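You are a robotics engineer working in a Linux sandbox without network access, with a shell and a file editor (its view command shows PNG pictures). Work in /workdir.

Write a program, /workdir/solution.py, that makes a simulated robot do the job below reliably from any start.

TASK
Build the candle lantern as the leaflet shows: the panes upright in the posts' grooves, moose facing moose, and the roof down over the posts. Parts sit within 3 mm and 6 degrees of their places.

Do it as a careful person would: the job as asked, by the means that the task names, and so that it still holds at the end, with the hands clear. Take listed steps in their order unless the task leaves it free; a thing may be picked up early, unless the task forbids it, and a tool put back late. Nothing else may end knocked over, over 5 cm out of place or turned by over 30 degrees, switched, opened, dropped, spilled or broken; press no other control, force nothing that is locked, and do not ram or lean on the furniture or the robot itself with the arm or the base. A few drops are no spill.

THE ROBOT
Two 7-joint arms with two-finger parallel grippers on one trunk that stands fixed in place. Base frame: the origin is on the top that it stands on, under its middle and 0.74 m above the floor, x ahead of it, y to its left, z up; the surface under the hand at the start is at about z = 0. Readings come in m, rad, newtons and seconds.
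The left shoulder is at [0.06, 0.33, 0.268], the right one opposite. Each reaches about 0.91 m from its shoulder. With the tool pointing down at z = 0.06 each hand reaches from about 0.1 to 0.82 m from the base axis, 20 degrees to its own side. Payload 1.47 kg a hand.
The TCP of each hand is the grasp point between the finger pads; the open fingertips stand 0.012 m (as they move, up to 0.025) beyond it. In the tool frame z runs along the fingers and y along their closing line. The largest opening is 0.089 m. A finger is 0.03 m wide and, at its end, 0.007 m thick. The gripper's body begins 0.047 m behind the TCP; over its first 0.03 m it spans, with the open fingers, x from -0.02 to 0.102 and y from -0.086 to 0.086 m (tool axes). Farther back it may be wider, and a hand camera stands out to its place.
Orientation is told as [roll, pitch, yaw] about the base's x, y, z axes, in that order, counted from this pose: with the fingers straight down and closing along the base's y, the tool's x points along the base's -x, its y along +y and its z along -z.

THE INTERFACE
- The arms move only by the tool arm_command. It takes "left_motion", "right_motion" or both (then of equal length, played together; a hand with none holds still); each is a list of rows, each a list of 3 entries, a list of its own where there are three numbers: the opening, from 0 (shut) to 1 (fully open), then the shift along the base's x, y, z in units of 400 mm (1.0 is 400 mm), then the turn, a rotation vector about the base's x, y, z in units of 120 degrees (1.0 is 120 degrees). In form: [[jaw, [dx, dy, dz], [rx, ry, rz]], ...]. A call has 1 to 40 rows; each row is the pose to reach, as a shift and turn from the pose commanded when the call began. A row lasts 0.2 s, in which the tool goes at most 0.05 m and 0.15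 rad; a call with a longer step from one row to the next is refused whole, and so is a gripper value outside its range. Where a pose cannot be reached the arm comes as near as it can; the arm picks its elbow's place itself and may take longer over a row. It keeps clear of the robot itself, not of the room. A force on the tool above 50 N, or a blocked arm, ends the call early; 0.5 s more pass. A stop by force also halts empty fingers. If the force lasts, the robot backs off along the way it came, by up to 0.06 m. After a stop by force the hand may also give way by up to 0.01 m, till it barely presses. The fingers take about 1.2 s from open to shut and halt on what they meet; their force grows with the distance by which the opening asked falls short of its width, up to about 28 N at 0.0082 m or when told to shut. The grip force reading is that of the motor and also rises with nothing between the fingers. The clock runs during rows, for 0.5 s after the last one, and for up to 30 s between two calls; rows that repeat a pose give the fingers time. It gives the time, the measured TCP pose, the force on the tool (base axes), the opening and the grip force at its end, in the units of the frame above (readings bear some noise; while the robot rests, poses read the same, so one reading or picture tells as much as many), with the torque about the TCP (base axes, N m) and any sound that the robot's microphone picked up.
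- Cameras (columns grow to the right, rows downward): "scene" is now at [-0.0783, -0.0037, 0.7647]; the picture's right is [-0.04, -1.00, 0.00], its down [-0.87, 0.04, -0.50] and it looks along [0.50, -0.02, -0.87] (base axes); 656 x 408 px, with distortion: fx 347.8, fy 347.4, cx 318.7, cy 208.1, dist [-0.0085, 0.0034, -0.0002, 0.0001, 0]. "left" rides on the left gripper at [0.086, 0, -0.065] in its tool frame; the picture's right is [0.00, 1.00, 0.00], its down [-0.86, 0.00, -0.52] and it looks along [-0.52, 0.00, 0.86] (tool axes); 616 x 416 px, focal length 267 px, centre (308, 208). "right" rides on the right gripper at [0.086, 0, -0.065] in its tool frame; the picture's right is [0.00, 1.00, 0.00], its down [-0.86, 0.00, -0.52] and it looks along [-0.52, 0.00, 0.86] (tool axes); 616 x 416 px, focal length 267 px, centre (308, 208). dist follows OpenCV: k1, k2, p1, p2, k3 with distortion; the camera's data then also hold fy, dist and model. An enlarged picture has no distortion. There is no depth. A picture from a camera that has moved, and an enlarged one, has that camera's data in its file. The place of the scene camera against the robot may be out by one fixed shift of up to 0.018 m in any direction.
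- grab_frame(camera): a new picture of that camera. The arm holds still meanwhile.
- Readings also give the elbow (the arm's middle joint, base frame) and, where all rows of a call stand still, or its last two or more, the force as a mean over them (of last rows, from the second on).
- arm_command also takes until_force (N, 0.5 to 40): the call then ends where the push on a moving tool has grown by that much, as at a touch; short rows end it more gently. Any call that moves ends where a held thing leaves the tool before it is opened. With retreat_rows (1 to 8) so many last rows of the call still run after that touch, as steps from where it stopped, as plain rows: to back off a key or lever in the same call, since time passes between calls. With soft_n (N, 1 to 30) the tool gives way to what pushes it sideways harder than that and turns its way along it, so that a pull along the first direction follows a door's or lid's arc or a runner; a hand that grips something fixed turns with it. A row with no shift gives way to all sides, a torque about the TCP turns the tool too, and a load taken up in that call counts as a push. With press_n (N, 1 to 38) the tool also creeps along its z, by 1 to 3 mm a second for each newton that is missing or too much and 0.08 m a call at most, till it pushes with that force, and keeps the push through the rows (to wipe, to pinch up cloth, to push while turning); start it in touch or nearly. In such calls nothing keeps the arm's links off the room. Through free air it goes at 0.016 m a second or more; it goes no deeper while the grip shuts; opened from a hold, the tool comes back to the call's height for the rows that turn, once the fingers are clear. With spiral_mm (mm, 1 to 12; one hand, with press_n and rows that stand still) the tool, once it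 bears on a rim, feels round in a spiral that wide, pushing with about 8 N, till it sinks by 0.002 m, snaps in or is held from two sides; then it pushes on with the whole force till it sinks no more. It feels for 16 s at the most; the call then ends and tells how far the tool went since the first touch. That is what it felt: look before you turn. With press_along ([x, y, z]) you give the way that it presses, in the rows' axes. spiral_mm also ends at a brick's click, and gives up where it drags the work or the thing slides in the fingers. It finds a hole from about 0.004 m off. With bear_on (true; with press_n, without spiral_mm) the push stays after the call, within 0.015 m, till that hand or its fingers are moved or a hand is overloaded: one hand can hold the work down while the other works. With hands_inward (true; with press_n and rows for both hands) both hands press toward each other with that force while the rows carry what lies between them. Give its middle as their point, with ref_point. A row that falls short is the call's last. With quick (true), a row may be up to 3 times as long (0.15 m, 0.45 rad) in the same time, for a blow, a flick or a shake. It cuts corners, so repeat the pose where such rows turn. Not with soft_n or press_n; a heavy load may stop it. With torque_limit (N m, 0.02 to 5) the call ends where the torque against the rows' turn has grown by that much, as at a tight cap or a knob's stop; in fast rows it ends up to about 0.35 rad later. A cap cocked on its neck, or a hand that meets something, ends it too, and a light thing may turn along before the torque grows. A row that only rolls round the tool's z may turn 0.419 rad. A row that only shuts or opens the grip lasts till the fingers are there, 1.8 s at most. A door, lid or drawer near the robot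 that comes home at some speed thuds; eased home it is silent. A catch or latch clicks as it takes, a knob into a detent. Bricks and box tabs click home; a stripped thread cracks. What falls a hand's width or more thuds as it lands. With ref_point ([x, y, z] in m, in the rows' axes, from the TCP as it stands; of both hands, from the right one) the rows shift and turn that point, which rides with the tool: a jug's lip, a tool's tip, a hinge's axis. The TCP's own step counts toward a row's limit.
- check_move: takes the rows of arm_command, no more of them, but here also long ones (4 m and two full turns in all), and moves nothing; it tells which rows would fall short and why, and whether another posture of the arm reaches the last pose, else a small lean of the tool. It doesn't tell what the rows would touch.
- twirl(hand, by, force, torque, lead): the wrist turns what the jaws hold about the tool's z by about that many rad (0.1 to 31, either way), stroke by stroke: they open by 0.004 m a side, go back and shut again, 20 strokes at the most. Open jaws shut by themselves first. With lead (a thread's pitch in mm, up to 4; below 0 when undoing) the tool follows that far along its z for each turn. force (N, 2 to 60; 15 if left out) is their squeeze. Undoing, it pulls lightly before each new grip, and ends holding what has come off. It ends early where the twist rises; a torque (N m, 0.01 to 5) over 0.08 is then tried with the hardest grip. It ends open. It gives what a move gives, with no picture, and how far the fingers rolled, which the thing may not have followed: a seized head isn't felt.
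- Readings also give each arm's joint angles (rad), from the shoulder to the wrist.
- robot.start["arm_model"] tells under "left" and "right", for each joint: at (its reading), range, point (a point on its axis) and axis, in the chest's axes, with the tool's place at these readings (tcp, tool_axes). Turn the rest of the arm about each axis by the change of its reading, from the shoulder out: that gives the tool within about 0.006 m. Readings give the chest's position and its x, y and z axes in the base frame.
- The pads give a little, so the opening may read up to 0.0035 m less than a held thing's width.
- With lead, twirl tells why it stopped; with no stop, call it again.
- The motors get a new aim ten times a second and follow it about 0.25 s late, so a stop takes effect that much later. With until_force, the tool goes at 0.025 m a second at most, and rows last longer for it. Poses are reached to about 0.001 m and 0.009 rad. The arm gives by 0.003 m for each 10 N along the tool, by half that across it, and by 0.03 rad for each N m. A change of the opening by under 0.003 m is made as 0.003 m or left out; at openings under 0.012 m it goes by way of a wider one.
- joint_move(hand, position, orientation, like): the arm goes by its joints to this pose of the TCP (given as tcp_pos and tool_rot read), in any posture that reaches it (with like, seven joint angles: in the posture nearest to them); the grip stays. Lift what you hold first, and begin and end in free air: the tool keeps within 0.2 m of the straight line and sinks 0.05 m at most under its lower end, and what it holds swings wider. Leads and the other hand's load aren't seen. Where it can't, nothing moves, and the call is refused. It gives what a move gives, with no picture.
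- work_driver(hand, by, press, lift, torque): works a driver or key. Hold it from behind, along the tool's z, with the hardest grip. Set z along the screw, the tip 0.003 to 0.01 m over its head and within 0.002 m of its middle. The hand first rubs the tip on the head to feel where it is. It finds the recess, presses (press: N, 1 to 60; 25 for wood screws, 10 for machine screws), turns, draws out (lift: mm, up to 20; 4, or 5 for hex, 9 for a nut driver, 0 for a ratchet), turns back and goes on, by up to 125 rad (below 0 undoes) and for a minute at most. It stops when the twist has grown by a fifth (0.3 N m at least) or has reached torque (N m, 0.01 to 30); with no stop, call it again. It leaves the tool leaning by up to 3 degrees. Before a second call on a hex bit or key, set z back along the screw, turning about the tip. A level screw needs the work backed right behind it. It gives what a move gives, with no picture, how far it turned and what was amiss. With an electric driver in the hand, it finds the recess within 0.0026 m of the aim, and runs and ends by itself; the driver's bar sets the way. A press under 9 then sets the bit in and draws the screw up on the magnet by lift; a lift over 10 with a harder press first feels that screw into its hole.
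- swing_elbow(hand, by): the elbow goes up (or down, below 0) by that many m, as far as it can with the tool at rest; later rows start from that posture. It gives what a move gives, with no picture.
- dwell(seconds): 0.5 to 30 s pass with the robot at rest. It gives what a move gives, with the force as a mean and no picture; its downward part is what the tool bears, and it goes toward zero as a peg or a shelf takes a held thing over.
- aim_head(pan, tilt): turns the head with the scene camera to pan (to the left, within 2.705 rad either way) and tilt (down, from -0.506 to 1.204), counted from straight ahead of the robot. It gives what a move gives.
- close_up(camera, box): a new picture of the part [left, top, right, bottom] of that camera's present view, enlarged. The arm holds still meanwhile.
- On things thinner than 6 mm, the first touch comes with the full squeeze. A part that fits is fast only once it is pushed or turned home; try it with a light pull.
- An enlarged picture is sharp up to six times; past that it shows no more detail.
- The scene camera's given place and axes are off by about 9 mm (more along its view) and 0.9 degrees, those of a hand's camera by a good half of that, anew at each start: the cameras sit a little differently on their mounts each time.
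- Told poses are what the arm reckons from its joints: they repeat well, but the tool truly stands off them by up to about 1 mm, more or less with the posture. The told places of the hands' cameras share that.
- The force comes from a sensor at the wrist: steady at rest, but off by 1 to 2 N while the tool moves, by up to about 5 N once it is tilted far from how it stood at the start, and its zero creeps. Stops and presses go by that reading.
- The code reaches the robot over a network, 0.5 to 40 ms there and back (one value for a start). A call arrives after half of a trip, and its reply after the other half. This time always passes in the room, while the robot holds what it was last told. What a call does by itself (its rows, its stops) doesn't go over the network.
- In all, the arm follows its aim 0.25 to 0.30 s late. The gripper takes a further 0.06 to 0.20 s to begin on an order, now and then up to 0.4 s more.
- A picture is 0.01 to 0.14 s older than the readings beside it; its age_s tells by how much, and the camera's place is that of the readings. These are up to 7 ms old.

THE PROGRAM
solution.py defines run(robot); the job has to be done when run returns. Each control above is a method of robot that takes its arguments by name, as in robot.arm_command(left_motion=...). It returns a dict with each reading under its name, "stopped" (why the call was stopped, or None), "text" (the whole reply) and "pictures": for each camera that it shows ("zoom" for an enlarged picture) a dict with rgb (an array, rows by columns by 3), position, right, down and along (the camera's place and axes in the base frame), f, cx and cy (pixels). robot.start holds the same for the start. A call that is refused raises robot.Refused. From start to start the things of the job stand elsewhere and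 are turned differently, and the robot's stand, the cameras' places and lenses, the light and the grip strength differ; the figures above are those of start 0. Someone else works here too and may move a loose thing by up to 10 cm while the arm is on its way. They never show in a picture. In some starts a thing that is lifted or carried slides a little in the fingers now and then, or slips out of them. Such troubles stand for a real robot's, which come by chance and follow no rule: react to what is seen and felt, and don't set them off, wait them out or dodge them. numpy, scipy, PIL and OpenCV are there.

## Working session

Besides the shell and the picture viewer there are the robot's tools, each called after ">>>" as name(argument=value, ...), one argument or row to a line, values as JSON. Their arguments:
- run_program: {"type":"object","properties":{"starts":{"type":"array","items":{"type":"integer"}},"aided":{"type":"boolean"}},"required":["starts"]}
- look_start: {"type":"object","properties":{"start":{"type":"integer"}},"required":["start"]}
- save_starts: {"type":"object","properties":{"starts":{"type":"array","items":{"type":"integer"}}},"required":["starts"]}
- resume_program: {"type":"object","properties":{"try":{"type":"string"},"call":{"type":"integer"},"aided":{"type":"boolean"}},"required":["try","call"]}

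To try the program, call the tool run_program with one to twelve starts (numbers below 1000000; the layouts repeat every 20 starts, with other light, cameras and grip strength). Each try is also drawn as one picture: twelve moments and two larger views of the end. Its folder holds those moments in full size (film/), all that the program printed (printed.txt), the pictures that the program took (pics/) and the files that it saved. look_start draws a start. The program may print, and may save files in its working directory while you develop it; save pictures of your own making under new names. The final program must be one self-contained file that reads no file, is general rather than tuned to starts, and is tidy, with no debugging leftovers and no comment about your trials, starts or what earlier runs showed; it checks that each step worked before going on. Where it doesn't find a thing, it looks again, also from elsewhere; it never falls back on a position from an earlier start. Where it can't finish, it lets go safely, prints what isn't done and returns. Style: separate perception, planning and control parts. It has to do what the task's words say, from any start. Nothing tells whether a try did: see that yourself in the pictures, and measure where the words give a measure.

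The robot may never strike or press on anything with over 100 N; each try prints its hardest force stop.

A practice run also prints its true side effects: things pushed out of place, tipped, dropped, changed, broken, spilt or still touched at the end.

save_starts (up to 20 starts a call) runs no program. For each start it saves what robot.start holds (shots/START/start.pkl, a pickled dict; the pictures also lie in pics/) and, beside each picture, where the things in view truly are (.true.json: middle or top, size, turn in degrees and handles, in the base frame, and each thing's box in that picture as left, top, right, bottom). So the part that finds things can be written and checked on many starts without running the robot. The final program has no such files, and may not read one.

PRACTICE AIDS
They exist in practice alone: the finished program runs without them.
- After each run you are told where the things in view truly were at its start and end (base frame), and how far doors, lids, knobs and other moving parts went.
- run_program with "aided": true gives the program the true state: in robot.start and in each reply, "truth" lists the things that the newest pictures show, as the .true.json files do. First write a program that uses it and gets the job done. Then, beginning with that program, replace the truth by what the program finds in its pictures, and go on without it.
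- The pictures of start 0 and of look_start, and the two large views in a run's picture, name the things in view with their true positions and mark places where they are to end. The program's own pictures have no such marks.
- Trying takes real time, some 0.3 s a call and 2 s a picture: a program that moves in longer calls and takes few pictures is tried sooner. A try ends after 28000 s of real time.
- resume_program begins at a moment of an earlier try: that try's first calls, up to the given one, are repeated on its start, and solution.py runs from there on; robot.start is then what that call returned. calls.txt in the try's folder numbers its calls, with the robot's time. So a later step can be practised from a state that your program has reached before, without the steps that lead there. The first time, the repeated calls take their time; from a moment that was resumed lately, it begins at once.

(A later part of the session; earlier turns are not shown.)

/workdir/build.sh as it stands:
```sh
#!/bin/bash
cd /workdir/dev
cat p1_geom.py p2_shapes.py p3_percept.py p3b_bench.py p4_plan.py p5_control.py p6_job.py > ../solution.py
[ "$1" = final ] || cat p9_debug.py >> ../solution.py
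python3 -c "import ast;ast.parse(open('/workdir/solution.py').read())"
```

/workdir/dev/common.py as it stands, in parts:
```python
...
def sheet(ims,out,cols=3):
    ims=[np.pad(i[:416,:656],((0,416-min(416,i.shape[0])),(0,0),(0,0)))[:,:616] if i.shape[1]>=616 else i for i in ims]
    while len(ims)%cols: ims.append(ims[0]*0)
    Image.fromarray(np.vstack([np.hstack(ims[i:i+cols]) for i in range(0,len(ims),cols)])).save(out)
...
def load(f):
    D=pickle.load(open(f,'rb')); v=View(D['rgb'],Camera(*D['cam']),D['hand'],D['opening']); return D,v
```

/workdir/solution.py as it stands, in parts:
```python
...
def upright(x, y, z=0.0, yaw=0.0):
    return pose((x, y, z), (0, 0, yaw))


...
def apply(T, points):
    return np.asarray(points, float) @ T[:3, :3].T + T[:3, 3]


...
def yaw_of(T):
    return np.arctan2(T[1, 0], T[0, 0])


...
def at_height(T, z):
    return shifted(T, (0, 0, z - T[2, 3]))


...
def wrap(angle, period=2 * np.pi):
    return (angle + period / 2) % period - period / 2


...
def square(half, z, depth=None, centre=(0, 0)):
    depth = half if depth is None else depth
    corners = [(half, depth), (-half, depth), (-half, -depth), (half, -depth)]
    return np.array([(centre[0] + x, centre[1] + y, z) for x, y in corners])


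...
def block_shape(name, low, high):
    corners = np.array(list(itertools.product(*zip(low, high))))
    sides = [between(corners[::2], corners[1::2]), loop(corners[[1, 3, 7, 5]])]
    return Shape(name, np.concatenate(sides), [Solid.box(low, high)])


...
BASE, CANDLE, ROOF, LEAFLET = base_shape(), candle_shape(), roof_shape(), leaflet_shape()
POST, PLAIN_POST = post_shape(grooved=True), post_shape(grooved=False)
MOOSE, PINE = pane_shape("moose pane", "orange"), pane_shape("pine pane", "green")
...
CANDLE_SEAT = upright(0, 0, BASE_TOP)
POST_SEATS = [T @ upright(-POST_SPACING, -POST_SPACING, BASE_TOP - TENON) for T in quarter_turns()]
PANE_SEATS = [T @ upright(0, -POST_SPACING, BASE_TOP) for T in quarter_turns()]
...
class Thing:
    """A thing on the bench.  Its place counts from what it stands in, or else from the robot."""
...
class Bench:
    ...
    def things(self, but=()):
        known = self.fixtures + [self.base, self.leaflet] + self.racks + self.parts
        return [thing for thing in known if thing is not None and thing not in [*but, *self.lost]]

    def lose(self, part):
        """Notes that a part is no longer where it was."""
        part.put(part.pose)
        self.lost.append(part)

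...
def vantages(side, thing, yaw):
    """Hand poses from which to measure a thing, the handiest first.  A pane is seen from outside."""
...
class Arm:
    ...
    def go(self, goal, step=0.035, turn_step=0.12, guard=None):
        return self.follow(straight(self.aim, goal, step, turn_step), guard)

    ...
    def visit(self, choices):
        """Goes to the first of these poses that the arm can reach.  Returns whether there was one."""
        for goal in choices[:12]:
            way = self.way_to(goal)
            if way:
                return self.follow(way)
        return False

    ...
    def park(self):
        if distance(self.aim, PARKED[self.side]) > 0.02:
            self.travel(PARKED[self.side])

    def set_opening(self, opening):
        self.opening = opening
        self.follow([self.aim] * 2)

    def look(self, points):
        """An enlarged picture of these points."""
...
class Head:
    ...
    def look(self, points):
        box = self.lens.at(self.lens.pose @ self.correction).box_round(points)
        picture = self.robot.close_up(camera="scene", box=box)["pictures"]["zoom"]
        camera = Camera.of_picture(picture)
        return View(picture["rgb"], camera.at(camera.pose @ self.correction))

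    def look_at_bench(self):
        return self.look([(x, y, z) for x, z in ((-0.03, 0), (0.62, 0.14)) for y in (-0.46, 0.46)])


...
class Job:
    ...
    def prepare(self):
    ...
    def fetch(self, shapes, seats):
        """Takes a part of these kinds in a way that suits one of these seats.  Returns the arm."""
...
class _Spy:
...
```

View /workdir/m1.png

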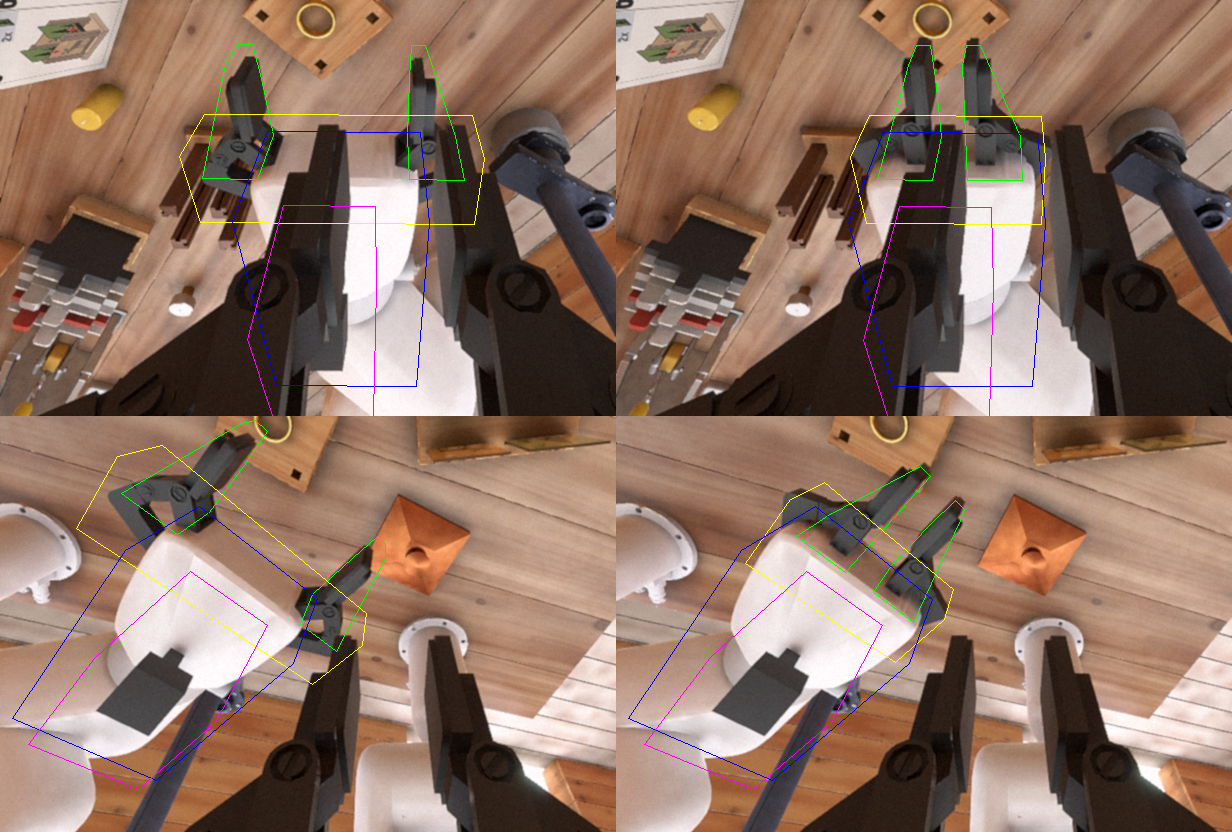

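```bash
cd /workdir; cat > dev/x_drop.py <<'E'

def _vd(v): return dict(rgb=v.rgb.astype(np.uint8), cam=(v.camera.pose, v.camera.f, v.camera.centre, v.camera.size), hand=v.hand, opening=v.opening)
def run(robot):
    rng = np.random.default_rng(int(abs(robot.start['pictures']['scene']['position'][0]) * 1e7) + int(robot.start['pictures']['scene']['rgb'].sum()) % 9999)
    job = Job(_Spy(robot)); job.prepare(); b = job.bench
    order = [((POST, PLAIN_POST), POST_SEATS), ([(MOOSE,), (PINE,)][rng.integers(2)], PANE_SEATS), ((CANDLE,), [CANDLE_SEAT])]
    for n, (shapes, seats) in enumerate(order):
        try:
            arm = job.fetch(shapes, seats); part = arm.load
            arm.go(at_height(arm.aim, rng.uniform(.21, .27)))
            last = part.pose; arm.load = None; b.lose(part); arm.set_opening(0.06)
            arm.park()
            v = job.head.look_at_bench()
            truth = robot.grab_frame(camera='scene')['truth']
            known = [(t.shape.name, t.pose) for t in b.things()]
            cands = [t for t in truth if t['name'].split()[-1] == part.shape.name.split()[-1] and part.shape.name.split()[0] in t['name'] + ' ']
            def far(t): return min([9] + [np.linalg.norm(apply(k.pose, (0, 0, t['size'][2] / 2)) - t['centre']) for k in b.parts if k is not part and k.shape.name == part.shape.name])
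            t = max(cands, key=far) if cands else None
            print(part.shape.name, (last[:3, 3] * 1e3).round(), t)
            views = [_vd(v)]
            if t:
                dummy = Thing(CANDLE, upright(*t['centre'][:2]))
                choices = vantages(arm.side, dummy, yaw_of(last))
                for k in range(2):
                    if not arm.visit(choices): break
                    views.append(_vd(arm.look(np.vstack([square(.09, z, centre=t['centre'][:2]) for z in (0, .06)]))))
                    choices = [h for h in choices if abs(wrap(yaw_of(h) - yaw_of(arm.aim))) > 0.9]
            _pickle.dump(dict(views=views, known=known, name=part.shape.name, last=last, truth=t), open('drop%d.pkl' % n, 'wb'))
            if t:
                ob = Thing(block_shape('fallen', (-.06, -.06, 0), (.06, .06, t['foot_top_z'][1])), upright(*t['centre'][:2])); b.fixtures.append(ob)
        except (Setback, robot.Refused) as e:
            print('setback', e)
E
./build.sh; cat dev/x_drop.py >> solution.py
```

```text
(no output)
```

>>> run_program(
  starts=[0,1,2,3,4,5,6,7,8,9],
  aided=true,
)

```text
start 0: the program ran to its end; ended at 107 s after 88 calls; force stops 0; side effects: none; picture: runs/022_start0/film.png
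truly, at the start (base frame, m): lantern base middle [0.344, -0.007, 0.017], turned 77.0 degrees; pillar candle middle [0.524, 0.261, 0.03], turned 84.0 degrees; grooved post middle [0.3, 0.28, 0.075], turned -59.0 degrees; grooved post middle [0.351, 0.311, 0.075], turned 31.0 degrees; grooved post middle [0.331, 0.229, 0.075], turned 31.0 degrees; grooved post middle [0.382, 0.26, 0.075], turned -149.0 degrees; moose pane middle [0.387, -0.234, 0.062], turned -66.0 degrees; pine pane middle [0.427, -0.325, 0.062], turned -66.0 degrees; moose pane middle [0.478, -0.303, 0.062], turned -66.0 degrees; pine pane middle [0.438, -0.211, 0.062], turned -66.0 degrees; copper roof middle [0.231, -0.232, 0.035], turned 81.0 degrees; pane block middle [0.432, -0.268, 0.012], turned -66.0 degrees; lantern leaflet middle [0.641, 0.01, 0.133], turned -89.0 degrees; post block middle [0.341, 0.27, 0.012], turned -59.0 degrees
truly, at the end (base frame, m): lantern base middle [0.344, -0.007, 0.017], turned 77.0 degrees; pillar candle middle [0.524, 0.261, 0.03], turned 84.0 degrees; grooved post middle [0.3, 0.28, 0.075], turned -59.0 degrees; grooved post middle [0.351, 0.311, 0.075], turned 31.0 degrees; grooved post middle [0.331, 0.229, 0.075], turned 31.0 degrees; grooved post middle [0.382, 0.26, 0.075], turned -147.0 degrees; moose pane middle [0.387, -0.233, 0.062], turned -66.0 degrees; pine pane middle [0.428, -0.325, 0.062], turned -66.0 degrees; moose pane middle [0.484, -0.301, 0.062], turned -66.0 degrees; pine pane middle [0.438, -0.211, 0.062], turned -66.0 degrees; copper roof middle [0.231, -0.232, 0.035], turned 81.0 degrees; pane block middle [0.433, -0.268, 0.012], turned -66.0 degrees; lantern leaflet middle [0.641, 0.01, 0.133], turned -89.0 degrees; pressure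 gauge middle [0.276, 0.64, 0.021], turned -90.0 degrees; filter pad middle [0.451, 0.537, 0.071], turned -90.0 degrees; hollow frame middle [0.451, 0.572, 0.071], turned -90.0 degrees
post [382. 260. 102.] {'name': 'grooved post', 'centre': [0.382, 0.26, 0.075], 'size': [0.02, 0.02, 0.129], 'yaw': -147.0, 'tilt': 0, 'foot_top_z': [0.01, 0.139]}
moose pane [ 480. -301.  149.] {'name': 'moose pane', 'centre': [0.484, -0.301, 0.062], 'size': [0.081, 0.003, 0.112], 'yaw': -66.0, 'tilt': 4, 'foot_top_z': [0.006, 0.118]}
setback no way to reach the candle

start 1: the program ran to its end; ended at 144 s after 113 calls; force stops 0; side effects: none; picture: runs/022_start1/film.png
truly, at the start (base frame, m): lantern base middle [0.36, 0.036, 0.017], turned 91.0 degrees; pillar candle middle [0.486, 0.109, 0.03], turned 21.0 degrees; grooved post middle [0.401, 0.284, 0.075], turned -103.0 degrees; grooved post middle [0.459, 0.271, 0.075], turned -13.0 degrees; grooved post middle [0.387, 0.226, 0.075], turned -13.0 degrees; grooved post middle [0.446, 0.212, 0.075], turned 167.0 degrees; moose pane middle [0.401, -0.244, 0.062], turned -63.0 degrees; pine pane middle [0.445, -0.333, 0.062], turned -63.0 degrees; moose pane middle [0.495, -0.308, 0.062], turned -63.0 degrees; pine pane middle [0.451, -0.219, 0.062], turned -63.0 degrees; copper roof middle [0.128, -0.127, 0.035], turned 9.0 degrees; pane block middle [0.448, -0.276, 0.012], turned -63.0 degrees; post block middle [0.423, 0.248, 0.012], turned -103.0 degrees; lantern leaflet middle [0.641, 0.07, 0.133], turned -95.0 degrees; end plate middle [0.451, 0.502, 0.071], turned -90.0 degrees
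truly, at the end (base frame, m): lantern base middle [0.36, 0.036, 0.017], turned 91.0 degrees; pillar candle middle [0.451, -0.145, 0.018], turned 74.0 degrees; grooved post middle [0.401, 0.285, 0.075], turned -103.0 degrees; grooved post middle [0.459, 0.271, 0.075], turned -13.0 degrees; grooved post middle [0.387, 0.226, 0.075], turned -13.0 degrees; grooved post middle [0.446, 0.212, 0.075], turned 167.0 degrees; moose pane middle [0.401, -0.244, 0.062], turned -63.0 degrees; pine pane middle [0.441, -0.336, 0.062], turned -63.0 degrees; moose pane middle [0.469, -0.321, 0.067], turned -63.0 degrees; pine pane middle [0.451, -0.219, 0.062], turned -63.0 degrees; copper roof middle [0.128, -0.127, 0.035], turned 9.0 degrees; lantern leaflet middle [0.641, 0.07, 0.133], turned -95.0 degrees; pane block middle [0.448, -0.276, 0.012], turned -63.0 degrees; post block middle [0.423, 0.248, 0.012], turned -103.0 degrees
post [401. 285. 156.] {'name': 'grooved post', 'centre': [0.401, 0.285, 0.075], 'size': [0.02, 0.02, 0.129], 'yaw': -103.0, 'tilt': 0, 'foot_top_z': [0.01, 0.139]}
moose pane [ 499. -306.  166.] {'name': 'moose pane', 'centre': [0.469, -0.321, 0.067], 'size': [0.081, 0.003, 0.112], 'yaw': -63.0, 'tilt': 36, 'foot_top_z': [0.021, 0.113]}
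candle [485. 109. 163.] {'name': 'pillar candle', 'centre': [0.451, -0.145, 0.018], 'size': [0.036, 0.036, 0.06], 'yaw': 74.0, 'tilt': 90, 'foot_top_z': [-0.007, 0.043]}

start 2: the program ran to its end; ended at 129 s after 109 calls; force stops 0; side effects: none; picture: runs/022_start2/film.png
truly, at the start (base frame, m): lantern base middle [0.173, 0.182, 0.017], turned 53.0 degrees; pillar candle middle [0.432, 0.108, 0.03], turned -107.0 degrees; grooved post middle [0.371, 0.268, 0.075], turned -75.0 degrees; grooved post middle [0.429, 0.283, 0.075], turned 15.0 degrees; grooved post middle [0.386, 0.21, 0.075], turned 15.0 degrees; grooved post middle [0.444, 0.225, 0.075], turned -165.0 degrees; moose pane middle [0.326, -0.146, 0.062], turned -80.0 degrees; pine pane middle [0.344, -0.245, 0.062], turned -80.0 degrees; moose pane middle [0.398, -0.235, 0.062], turned -80.0 degrees; pine pane middle [0.381, -0.137, 0.062], turned -80.0 degrees; copper roof middle [0.195, -0.164, 0.035], turned 145.0 degrees; post block middle [0.408, 0.247, 0.012], turned -75.0 degrees; lantern leaflet middle [0.609, 0.003, 0.133], turned -89.0 degrees; pane block middle [0.362, -0.191, 0.012], turned -80.0 degrees; end plate middle [0.451, 0.502, 0.071], turned -90.0 degrees; filter pad middle [0.451, 0.537, 0.071], turned -90.0 degrees
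truly, at the end (base frame, m): lantern base middle [0.173, 0.182, 0.017], turned 53.0 degrees; pillar candle middle [0.48, 0.107, 0.018], turned -90.0 degrees; grooved post middle [0.371, 0.268, 0.075], turned -76.0 degrees; grooved post middle [0.429, 0.283, 0.075], turned 14.0 degrees; grooved post middle [0.386, 0.21, 0.075], turned 14.0 degrees; grooved post middle [0.444, 0.225, 0.075], turned -166.0 degrees; moose pane middle [0.327, -0.146, 0.062], turned -80.0 degrees; pine pane middle [0.344, -0.245, 0.062], turned -80.0 degrees; moose pane middle [0.398, -0.235, 0.062], turned -80.0 degrees; pine pane middle [0.394, -0.173, 0.071], turned -86.0 degrees; copper roof middle [0.195, -0.164, 0.035], turned 145.0 degrees; lantern leaflet middle [0.609, 0.003, 0.133], turned -89.0 degrees; post block middle [0.408, 0.247, 0.012], turned -76.0 degrees; pane block middle [0.363, -0.191, 0.012], turned -80.0 degrees; end plate middle [0.451, 0.502, 0.071], turned -90.0 degrees
post [443. 225. 157.] {'name': 'grooved post', 'centre': [0.444, 0.225, 0.075], 'size': [0.02, 0.02, 0.129], 'yaw': -166.0, 'tilt': 0, 'foot_top_z': [0.01, 0.139]}
pine pane [ 383. -137.  167.] {'name': 'pine pane', 'centre': [0.394, -0.173, 0.071], 'size': [0.081, 0.003, 0.112], 'yaw': -86.0, 'tilt': 56, 'foot_top_z': [0.006, 0.136]}
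candle [431. 108. 161.] {'name': 'pillar candle', 'centre': [0.48, 0.107, 0.018], 'size': [0.036, 0.036, 0.06], 'yaw': -90.0, 'tilt': 90, 'foot_top_z': [-0.004, 0.04]}

start 3: the program ran to its end; ended at 110 s after 91 calls; force stops 0; side effects: none; picture: runs/022_start3/film.png
truly, at the start (base frame, m): lantern base middle [0.369, 0.071, 0.017], turned -180.0 degrees; pillar candle middle [0.223, 0.361, 0.03], turned -104.0 degrees; grooved post middle [0.282, 0.262, 0.075], turned -92.0 degrees; grooved post middle [0.342, 0.26, 0.075], turned -2.0 degrees; grooved post middle [0.28, 0.202, 0.075], turned -2.0 degrees; grooved post middle [0.34, 0.2, 0.075], turned 178.0 degrees; moose pane middle [0.347, -0.122, 0.062], turned -87.0 degrees; pine pane middle [0.353, -0.222, 0.062], turned -87.0 degrees; moose pane middle [0.409, -0.218, 0.062], turned -87.0 degrees; pine pane middle [0.402, -0.118, 0.062], turned -87.0 degrees; copper roof middle [0.208, -0.292, 0.035], turned -56.0 degrees; pane block middle [0.378, -0.17, 0.012], turned -87.0 degrees; post block middle [0.311, 0.231, 0.012], turned -92.0 degrees; lantern leaflet middle [0.55, 0.02, 0.133], turned -90.0 degrees; end plate middle [0.351, 0.502, 0.071], turned -90.0 degrees
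truly, at the end (base frame, m): lantern base middle [0.369, 0.071, 0.017], turned -180.0 degrees; pillar candle middle [0.223, 0.361, 0.03], turned -104.0 degrees; grooved post middle [0.282, 0.261, 0.075], turned -93.0 degrees; grooved post middle [0.342, 0.26, 0.075], turned -2.0 degrees; grooved post middle [0.28, 0.201, 0.075], turned -2.0 degrees; grooved post middle [0.34, 0.2, 0.075], turned 178.0 degrees; moose pane middle [0.349, -0.122, 0.062], turned -87.0 degrees; pine pane middle [0.354, -0.221, 0.062], turned -87.0 degrees; moose pane middle [0.409, -0.218, 0.062], turned -87.0 degrees; pine pane middle [0.403, -0.118, 0.062], turned -87.0 degrees; copper roof middle [0.208, -0.292, 0.035], turned -56.0 degrees; pane block middle [0.379, -0.17, 0.012], turned -87.0 degrees; lantern leaflet middle [0.55, 0.02, 0.133], turned -90.0 degrees; filter pad middle [0.351, 0.537, 0.071], turned -90.0 degrees; hollow frame middle [0.351, 0.572, 0.071], turned -90.0 degrees; end plate middle [0.351, 0.502, 0.071], turned -90.0 degrees
post [283. 262. 140.] {'name': 'grooved post', 'centre': [0.282, 0.261, 0.075], 'size': [0.02, 0.02, 0.129], 'yaw': -93.0, 'tilt': 0, 'foot_top_z': [0.01, 0.139]}
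moose pane [ 347. -122.  151.] {'name': 'moose pane', 'centre': [0.349, -0.122, 0.062], 'size': [0.081, 0.003, 0.112], 'yaw': -87.0, 'tilt': 4, 'foot_top_z': [0.006, 0.118]}
setback no way to reach the candle

start 4: the program ran to its end; ended at 139 s after 111 calls; force stops 0; side effects: none; picture: runs/022_start4/film.png
truly, at the start (base frame, m): lantern base middle [0.358, 0.018, 0.017], turned 1.0 degrees; pillar candle middle [0.202, 0.049, 0.03], turned 129.0 degrees; grooved post middle [0.301, 0.231, 0.075], turned -120.0 degrees; grooved post middle [0.353, 0.2, 0.075], turned -30.0 degrees; grooved post middle [0.271, 0.179, 0.075], turned -30.0 degrees; grooved post middle [0.323, 0.149, 0.075], turned 150.0 degrees; moose pane middle [0.394, -0.197, 0.062], turned -93.0 degrees; pine pane middle [0.389, -0.296, 0.062], turned -93.0 degrees; moose pane middle [0.444, -0.299, 0.062], turned -93.0 degrees; pine pane middle [0.45, -0.2, 0.062], turned -93.0 degrees; copper roof middle [0.128, -0.174, 0.035], turned -35.0 degrees; lantern leaflet middle [0.561, 0.122, 0.133], turned -91.0 degrees; pane block middle [0.419, -0.248, 0.012], turned -93.0 degrees; post block middle [0.312, 0.19, 0.012], turned -120.0 degrees
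truly, at the end (base frame, m): lantern base middle [0.358, 0.018, 0.017], turned 1.0 degrees; pillar candle middle [0.188, 0.003, 0.018], turned 164.0 degrees; grooved post middle [0.301, 0.231, 0.075], turned -120.0 degrees; grooved post middle [0.406, 0.154, 0.024], turned 150.0 degrees; grooved post middle [0.271, 0.179, 0.075], turned -30.0 degrees; grooved post middle [0.323, 0.149, 0.075], turned 150.0 degrees; moose pane middle [0.393, -0.197, 0.062], turned -93.0 degrees; pine pane middle [0.388, -0.297, 0.062], turned -93.0 degrees; moose pane middle [0.444, -0.299, 0.062], turned -93.0 degrees; pine pane middle [0.45, -0.2, 0.062], turned -93.0 degrees; copper roof middle [0.128, -0.174, 0.035], turned -35.0 degrees; post block middle [0.312, 0.19, 0.012], turned -120.0 degrees; pane block middle [0.418, -0.248, 0.012], turned -93.0 degrees; filter pad middle [0.401, 0.537, 0.071], turned -90.0 degrees; hollow frame middle [0.401, 0.572, 0.071], turned -90.0 degrees; end plate middle [0.401, 0.502, 0.071], turned -90.0 degrees
post [352. 201. 158.] {'name': 'grooved post', 'centre': [0.406, 0.154, 0.024], 'size': [0.02, 0.02, 0.129], 'yaw': 150.0, 'tilt': 102, 'foot_top_z': [0.0, 0.048]}
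pine pane [ 449. -198.  141.] {'name': 'pine pane', 'centre': [0.45, -0.2, 0.062], 'size': [0.081, 0.003, 0.112], 'yaw': -93.0, 'tilt': 0, 'foot_top_z': [0.006, 0.118]}
candle [200.  49. 200.] {'name': 'pillar candle', 'centre': [0.188, 0.003, 0.018], 'size': [0.036, 0.036, 0.06], 'yaw': 164.0, 'tilt': 90, 'foot_top_z': [-0.007, 0.043]}

start 5: the program ran to its end; ended at 136 s after 197 calls; force stops 0; side effects: none; picture: runs/022_start5/film.png
truly, at the start (base frame, m): lantern base middle [0.397, 0.048, 0.017], turned -89.0 degrees; pillar candle middle [0.173, 0.239, 0.03], turned 166.0 degrees; grooved post middle [0.327, 0.222, 0.075], turned -80.0 degrees; grooved post middle [0.387, 0.232, 0.075], turned 10.0 degrees; grooved post middle [0.337, 0.163, 0.075], turned 10.0 degrees; grooved post middle [0.397, 0.173, 0.075], turned -170.0 degrees; moose pane middle [0.333, -0.258, 0.062], turned -90.0 degrees; pine pane middle [0.334, -0.358, 0.062], turned -90.0 degrees; moose pane middle [0.39, -0.358, 0.062], turned -90.0 degrees; pine pane middle [0.389, -0.258, 0.062], turned -90.0 degrees; copper roof middle [0.22, -0.009, 0.035], turned 1.0 degrees; pane block middle [0.361, -0.308, 0.012], turned -90.0 degrees; post block middle [0.362, 0.197, 0.012], turned -80.0 degrees; lantern leaflet middle [0.595, -0.021, 0.133], turned -89.0 degrees; end plate middle [0.401, 0.452, 0.071], turned -90.0 degrees
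truly, at the end (base frame, m): lantern base middle [0.397, 0.048, 0.017], turned -89.0 degrees; pillar candle middle [0.227, 0.248, 0.018], turned 101.0 degrees; grooved post middle [0.327, 0.222, 0.075], turned -81.0 degrees; grooved post middle [0.386, 0.232, 0.075], turned 9.0 degrees; grooved post middle [0.337, 0.163, 0.075], turned 9.0 degrees; grooved post middle [0.396, 0.172, 0.075], turned -171.0 degrees; moose pane middle [0.333, -0.258, 0.062], turned -89.0 degrees; pine pane middle [0.334, -0.358, 0.062], turned -89.0 degrees; moose pane middle [0.389, -0.357, 0.062], turned -89.0 degrees; pine pane middle [0.387, -0.258, 0.062], turned -89.0 degrees; copper roof middle [0.22, -0.009, 0.035], turned 1.0 degrees; post block middle [0.362, 0.197, 0.012], turned -80.0 degrees; end plate middle [0.401, 0.452, 0.071], turned -90.0 degrees; filter pad middle [0.401, 0.487, 0.071], turned -90.0 degrees; hollow frame middle [0.401, 0.522, 0.071], turned -90.0 degrees; lantern leaflet middle [0.595, -0.021, 0.133], turned -89.0 degrees
post [397. 172. 153.] {'name': 'grooved post', 'centre': [0.396, 0.172, 0.075], 'size': [0.02, 0.02, 0.129], 'yaw': -171.0, 'tilt': 0, 'foot_top_z': [0.01, 0.139]}
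pine pane [ 390. -258.  163.] {'name': 'pine pane', 'centre': [0.387, -0.258, 0.062], 'size': [0.081, 0.003, 0.112], 'yaw': -89.0, 'tilt': 4, 'foot_top_z': [0.006, 0.118]}
candle [173. 240. 200.] {'name': 'pillar candle', 'centre': [0.227, 0.248, 0.018], 'size': [0.036, 0.036, 0.06], 'yaw': 101.0, 'tilt': 90, 'foot_top_z': [-0.005, 0.041]}

start 6: the program ran to its end; ended at 139 s after 111 calls; force stops 0; side effects: none; picture: runs/022_start6/film.png
truly, at the start (base frame, m): lantern base middle [0.382, 0.052, 0.017], turned 65.0 degrees; pillar candle middle [0.235, 0.155, 0.03], turned -72.0 degrees; grooved post middle [0.346, 0.315, 0.075], turned -71.0 degrees; grooved post middle [0.403, 0.334, 0.075], turned 19.0 degrees; grooved post middle [0.365, 0.258, 0.075], turned 19.0 degrees; grooved post middle [0.422, 0.277, 0.075], turned -161.0 degrees; moose pane middle [0.379, -0.184, 0.062], turned -109.0 degrees; pine pane middle [0.346, -0.279, 0.062], turned -109.0 degrees; moose pane middle [0.399, -0.297, 0.062], turned -109.0 degrees; pine pane middle [0.432, -0.202, 0.062], turned -109.0 degrees; copper roof middle [0.115, -0.183, 0.035], turned -71.0 degrees; lantern leaflet middle [0.591, 0.082, 0.133], turned -92.0 degrees; pane block middle [0.389, -0.241, 0.012], turned -109.0 degrees; post block middle [0.384, 0.296, 0.012], turned -71.0 degrees
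truly, at the end (base frame, m): lantern base middle [0.382, 0.052, 0.017], turned 65.0 degrees; pillar candle middle [0.207, 0.195, 0.018], turned -146.0 degrees; grooved post middle [0.346, 0.315, 0.075], turned -71.0 degrees; grooved post middle [0.403, 0.334, 0.075], turned 19.0 degrees; grooved post middle [0.365, 0.258, 0.075], turned 19.0 degrees; grooved post middle [0.422, 0.278, 0.075], turned -161.0 degrees; moose pane middle [0.379, -0.184, 0.062], turned -109.0 degrees; pine pane middle [0.346, -0.279, 0.062], turned -109.0 degrees; moose pane middle [0.399, -0.297, 0.062], turned -109.0 degrees; pine pane middle [0.435, -0.204, 0.062], turned -109.0 degrees; copper roof middle [0.115, -0.183, 0.035], turned -71.0 degrees; post block middle [0.384, 0.296, 0.012], turned -71.0 degrees; lantern leaflet middle [0.591, 0.082, 0.133], turned -92.0 degrees; end plate middle [0.401, 0.552, 0.071], turned -90.0 degrees; filter pad middle [0.401, 0.587, 0.071], turned -90.0 degrees; hollow frame middle [0.401, 0.622, 0.071], turned -90.0 degrees
post [422. 277. 125.] {'name': 'grooved post', 'centre': [0.422, 0.278, 0.075], 'size': [0.02, 0.02, 0.129], 'yaw': -161.0, 'tilt': 0, 'foot_top_z': [0.01, 0.139]}
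pine pane [ 434. -204.  123.] {'name': 'pine pane', 'centre': [0.435, -0.204, 0.062], 'size': [0.081, 0.003, 0.112], 'yaw': -109.0, 'tilt': 2, 'foot_top_z': [0.006, 0.118]}
candle [235. 154. 211.] {'name': 'pillar candle', 'centre': [0.207, 0.195, 0.018], 'size': [0.036, 0.036, 0.06], 'yaw': -146.0, 'tilt': 90, 'foot_top_z': [-0.003, 0.039]}

start 7: the program ran to its end; ended at 132 s after 111 calls; force stops 0; side effects: none; picture: runs/022_start7/film.png
truly, at the start (base frame, m): lantern base middle [0.179, 0.084, 0.017], turned -49.0 degrees; pillar candle middle [0.375, -0.077, 0.03], turned 78.0 degrees; grooved post middle [0.288, 0.336, 0.075], turned -118.0 degrees; grooved post middle [0.341, 0.308, 0.075], turned -28.0 degrees; grooved post middle [0.26, 0.283, 0.075], turned -28.0 degrees; grooved post middle [0.313, 0.255, 0.075], turned 152.0 degrees; moose pane middle [0.27, -0.185, 0.062], turned -82.0 degrees; pine pane middle [0.283, -0.284, 0.062], turned -82.0 degrees; moose pane middle [0.338, -0.276, 0.062], turned -82.0 degrees; pine pane middle [0.325, -0.177, 0.062], turned -82.0 degrees; copper roof middle [0.055, -0.145, 0.035], turned -116.0 degrees; lantern leaflet middle [0.549, 0.052, 0.133], turned -88.0 degrees; post block middle [0.301, 0.296, 0.012], turned -118.0 degrees; pane block middle [0.304, -0.23, 0.012], turned -82.0 degrees; end plate middle [0.351, 0.552, 0.071], turned -90.0 degrees; filter pad middle [0.351, 0.587, 0.071], turned -90.0 degrees
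truly, at the end (base frame, m): lantern base middle [0.179, 0.084, 0.017], turned -49.0 degrees; pillar candle middle [0.32, -0.08, 0.018], turned 93.0 degrees; grooved post middle [0.288, 0.336, 0.075], turned -118.0 degrees; grooved post middle [0.342, 0.309, 0.075], turned -27.0 degrees; grooved post middle [0.26, 0.283, 0.075], turned -28.0 degrees; grooved post middle [0.313, 0.255, 0.075], turned 152.0 degrees; moose pane middle [0.268, -0.185, 0.062], turned -81.0 degrees; pine pane middle [0.282, -0.284, 0.062], turned -81.0 degrees; moose pane middle [0.336, -0.276, 0.062], turned -81.0 degrees; pine pane middle [0.322, -0.169, 0.068], turned -81.0 degrees; copper roof middle [0.055, -0.145, 0.035], turned -116.0 degrees; pane block middle [0.302, -0.231, 0.012], turned -81.0 degrees; lantern leaflet middle [0.549, 0.052, 0.133], turned -88.0 degrees; end plate middle [0.351, 0.552, 0.071], turned -90.0 degrees; filter pad middle [0.351, 0.587, 0.071], turned -90.0 degrees; hollow frame middle [0.351, 0.622, 0.071], turned -90.0 degrees
post [340. 308. 136.] {'name': 'grooved post', 'centre': [0.342, 0.309, 0.075], 'size': [0.02, 0.02, 0.129], 'yaw': -27.0, 'tilt': 0, 'foot_top_z': [0.01, 0.139]}
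pine pane [ 323. -177.  150.] {'name': 'pine pane', 'centre': [0.322, -0.169, 0.068], 'size': [0.081, 0.003, 0.112], 'yaw': -81.0, 'tilt': 10, 'foot_top_z': [0.006, 0.13]}
candle [375. -78. 206.] {'name': 'pillar candle', 'centre': [0.32, -0.08, 0.018], 'size': [0.036, 0.036, 0.06], 'yaw': 93.0, 'tilt': 90, 'foot_top_z': [-0.003, 0.039]}

start 8: the program ran to its end; ended at 148 s after 110 calls; force stops 0; side effects: none; picture: runs/022_start8/film.png
truly, at the start (base frame, m): lantern base middle [0.356, 0.063, 0.017], turned 65.0 degrees; pillar candle middle [0.232, -0.006, 0.03], turned -83.0 degrees; grooved post middle [0.224, 0.258, 0.075], turned -94.0 degrees; grooved post middle [0.284, 0.254, 0.075], turned -4.0 degrees; grooved post middle [0.22, 0.198, 0.075], turned -4.0 degrees; grooved post middle [0.28, 0.194, 0.075], turned 176.0 degrees; moose pane middle [0.355, -0.113, 0.062], turned -97.0 degrees; pine pane middle [0.344, -0.212, 0.062], turned -97.0 degrees; moose pane middle [0.399, -0.218, 0.062], turned -97.0 degrees; pine pane middle [0.411, -0.119, 0.062], turned -97.0 degrees; copper roof middle [0.179, -0.131, 0.035], turned -46.0 degrees; lantern leaflet middle [0.563, -0.044, 0.133], turned -93.0 degrees; pane block middle [0.377, -0.165, 0.012], turned -97.0 degrees; post block middle [0.252, 0.226, 0.012], turned -94.0 degrees; end plate middle [0.401, 0.552, 0.071], turned -90.0 degrees; filter pad middle [0.401, 0.587, 0.071], turned -90.0 degrees
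truly, at the end (base frame, m): lantern base middle [0.356, 0.063, 0.017], turned 65.0 degrees; pillar candle middle [0.243, -0.054, 0.018], turned 12.0 degrees; grooved post middle [0.224, 0.258, 0.075], turned -94.0 degrees; grooved post middle [0.284, 0.254, 0.075], turned -5.0 degrees; grooved post middle [0.22, 0.198, 0.075], turned -4.0 degrees; grooved post middle [0.28, 0.194, 0.075], turned 176.0 degrees; moose pane middle [0.35, -0.111, 0.062], turned -97.0 degrees; pine pane middle [0.344, -0.212, 0.062], turned -97.0 degrees; moose pane middle [0.399, -0.218, 0.062], turned -97.0 degrees; pine pane middle [0.411, -0.119, 0.062], turned -97.0 degrees; copper roof middle [0.179, -0.131, 0.035], turned -46.0 degrees; pane block middle [0.377, -0.165, 0.012], turned -97.0 degrees; post block middle [0.252, 0.226, 0.012], turned -94.0 degrees; lantern leaflet middle [0.563, -0.044, 0.133], turned -93.0 degrees
post [284. 254. 102.] {'name': 'grooved post', 'centre': [0.284, 0.254, 0.075], 'size': [0.02, 0.02, 0.129], 'yaw': -5.0, 'tilt': 0, 'foot_top_z': [0.01, 0.139]}
moose pane [ 352. -112.  144.] {'name': 'moose pane', 'centre': [0.35, -0.111, 0.062], 'size': [0.081, 0.003, 0.112], 'yaw': -97.0, 'tilt': 4, 'foot_top_z': [0.006, 0.118]}
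candle [233.  -5. 195.] {'name': 'pillar candle', 'centre': [0.243, -0.054, 0.018], 'size': [0.036, 0.036, 0.06], 'yaw': 12.0, 'tilt': 90, 'foot_top_z': [-0.001, 0.037]}

start 9: the program ran to its end; ended at 104 s after 88 calls; force stops 0; side effects: none; picture: runs/022_start9/film.png
truly, at the start (base frame, m): lantern base middle [0.36, 0.062, 0.017], turned 53.0 degrees; pillar candle middle [0.505, -0.142, 0.03], turned 119.0 degrees; grooved post middle [0.258, 0.252, 0.075], turned -82.0 degrees; grooved post middle [0.318, 0.26, 0.075], turned 8.0 degrees; grooved post middle [0.267, 0.192, 0.075], turned 8.0 degrees; grooved post middle [0.326, 0.201, 0.075], turned -172.0 degrees; moose pane middle [0.34, -0.179, 0.062], turned -104.0 degrees; pine pane middle [0.316, -0.277, 0.062], turned -104.0 degrees; moose pane middle [0.371, -0.29, 0.062], turned -104.0 degrees; pine pane middle [0.394, -0.192, 0.062], turned -104.0 degrees; copper roof middle [0.171, -0.174, 0.035], turned 125.0 degrees; pane block middle [0.355, -0.235, 0.012], turned -104.0 degrees; post block middle [0.292, 0.226, 0.012], turned -82.0 degrees; lantern leaflet middle [0.65, 0.02, 0.133], turned -90.0 degrees; end plate middle [0.451, 0.502, 0.071], turned -90.0 degrees; filter pad middle [0.451, 0.537, 0.071], turned -90.0 degrees
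truly, at the end (base frame, m): lantern base middle [0.36, 0.062, 0.017], turned 53.0 degrees; pillar candle middle [0.505, -0.142, 0.03], turned 119.0 degrees; grooved post middle [0.258, 0.252, 0.075], turned -82.0 degrees; grooved post middle [0.318, 0.26, 0.075], turned 8.0 degrees; grooved post middle [0.266, 0.192, 0.075], turned 8.0 degrees; grooved post middle [0.326, 0.2, 0.075], turned -173.0 degrees; moose pane middle [0.34, -0.179, 0.062], turned -104.0 degrees; pine pane middle [0.316, -0.277, 0.062], turned -104.0 degrees; moose pane middle [0.37, -0.29, 0.062], turned -104.0 degrees; pine pane middle [0.399, -0.194, 0.062], turned -104.0 degrees; copper roof middle [0.171, -0.174, 0.035], turned 125.0 degrees; pane block middle [0.355, -0.234, 0.012], turned -104.0 degrees; lantern leaflet middle [0.65, 0.02, 0.133], turned -90.0 degrees; pressure gauge middle [0.276, 0.64, 0.021], turned -90.0 degrees; filter pad middle [0.451, 0.537, 0.071], turned -90.0 degrees; hollow frame middle [0.451, 0.572, 0.071], turned -90.0 degrees
post [326. 201. 113.] {'name': 'grooved post', 'centre': [0.326, 0.2, 0.075], 'size': [0.02, 0.02, 0.129], 'yaw': -173.0, 'tilt': 0, 'foot_top_z': [0.01, 0.139]}
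pine pane [ 394. -193.  128.] {'name': 'pine pane', 'centre': [0.399, -0.194, 0.062], 'size': [0.081, 0.003, 0.112], 'yaw': -104.0, 'tilt': 4, 'foot_top_z': [0.006, 0.118]}
setback no way to reach the candle
```

```bash
cd /workdir; cat > dev/t10.py <<'E'
exec(open('dev/common.py').read())
ims=[]
for f,k in (('1/drop1',1),('2/drop1',1),('4/drop0',1),('4/drop0',0),('1/drop2',1),('7/drop2',2)):
    D=pickle.load(open(f'runs/022_start{f}.pkl','rb')); ims.append(D['views'][k]['rgb'])
sheet(ims,'m1.png',cols=2)
E
python3 dev/t10.py
```

```text
(no output)
```

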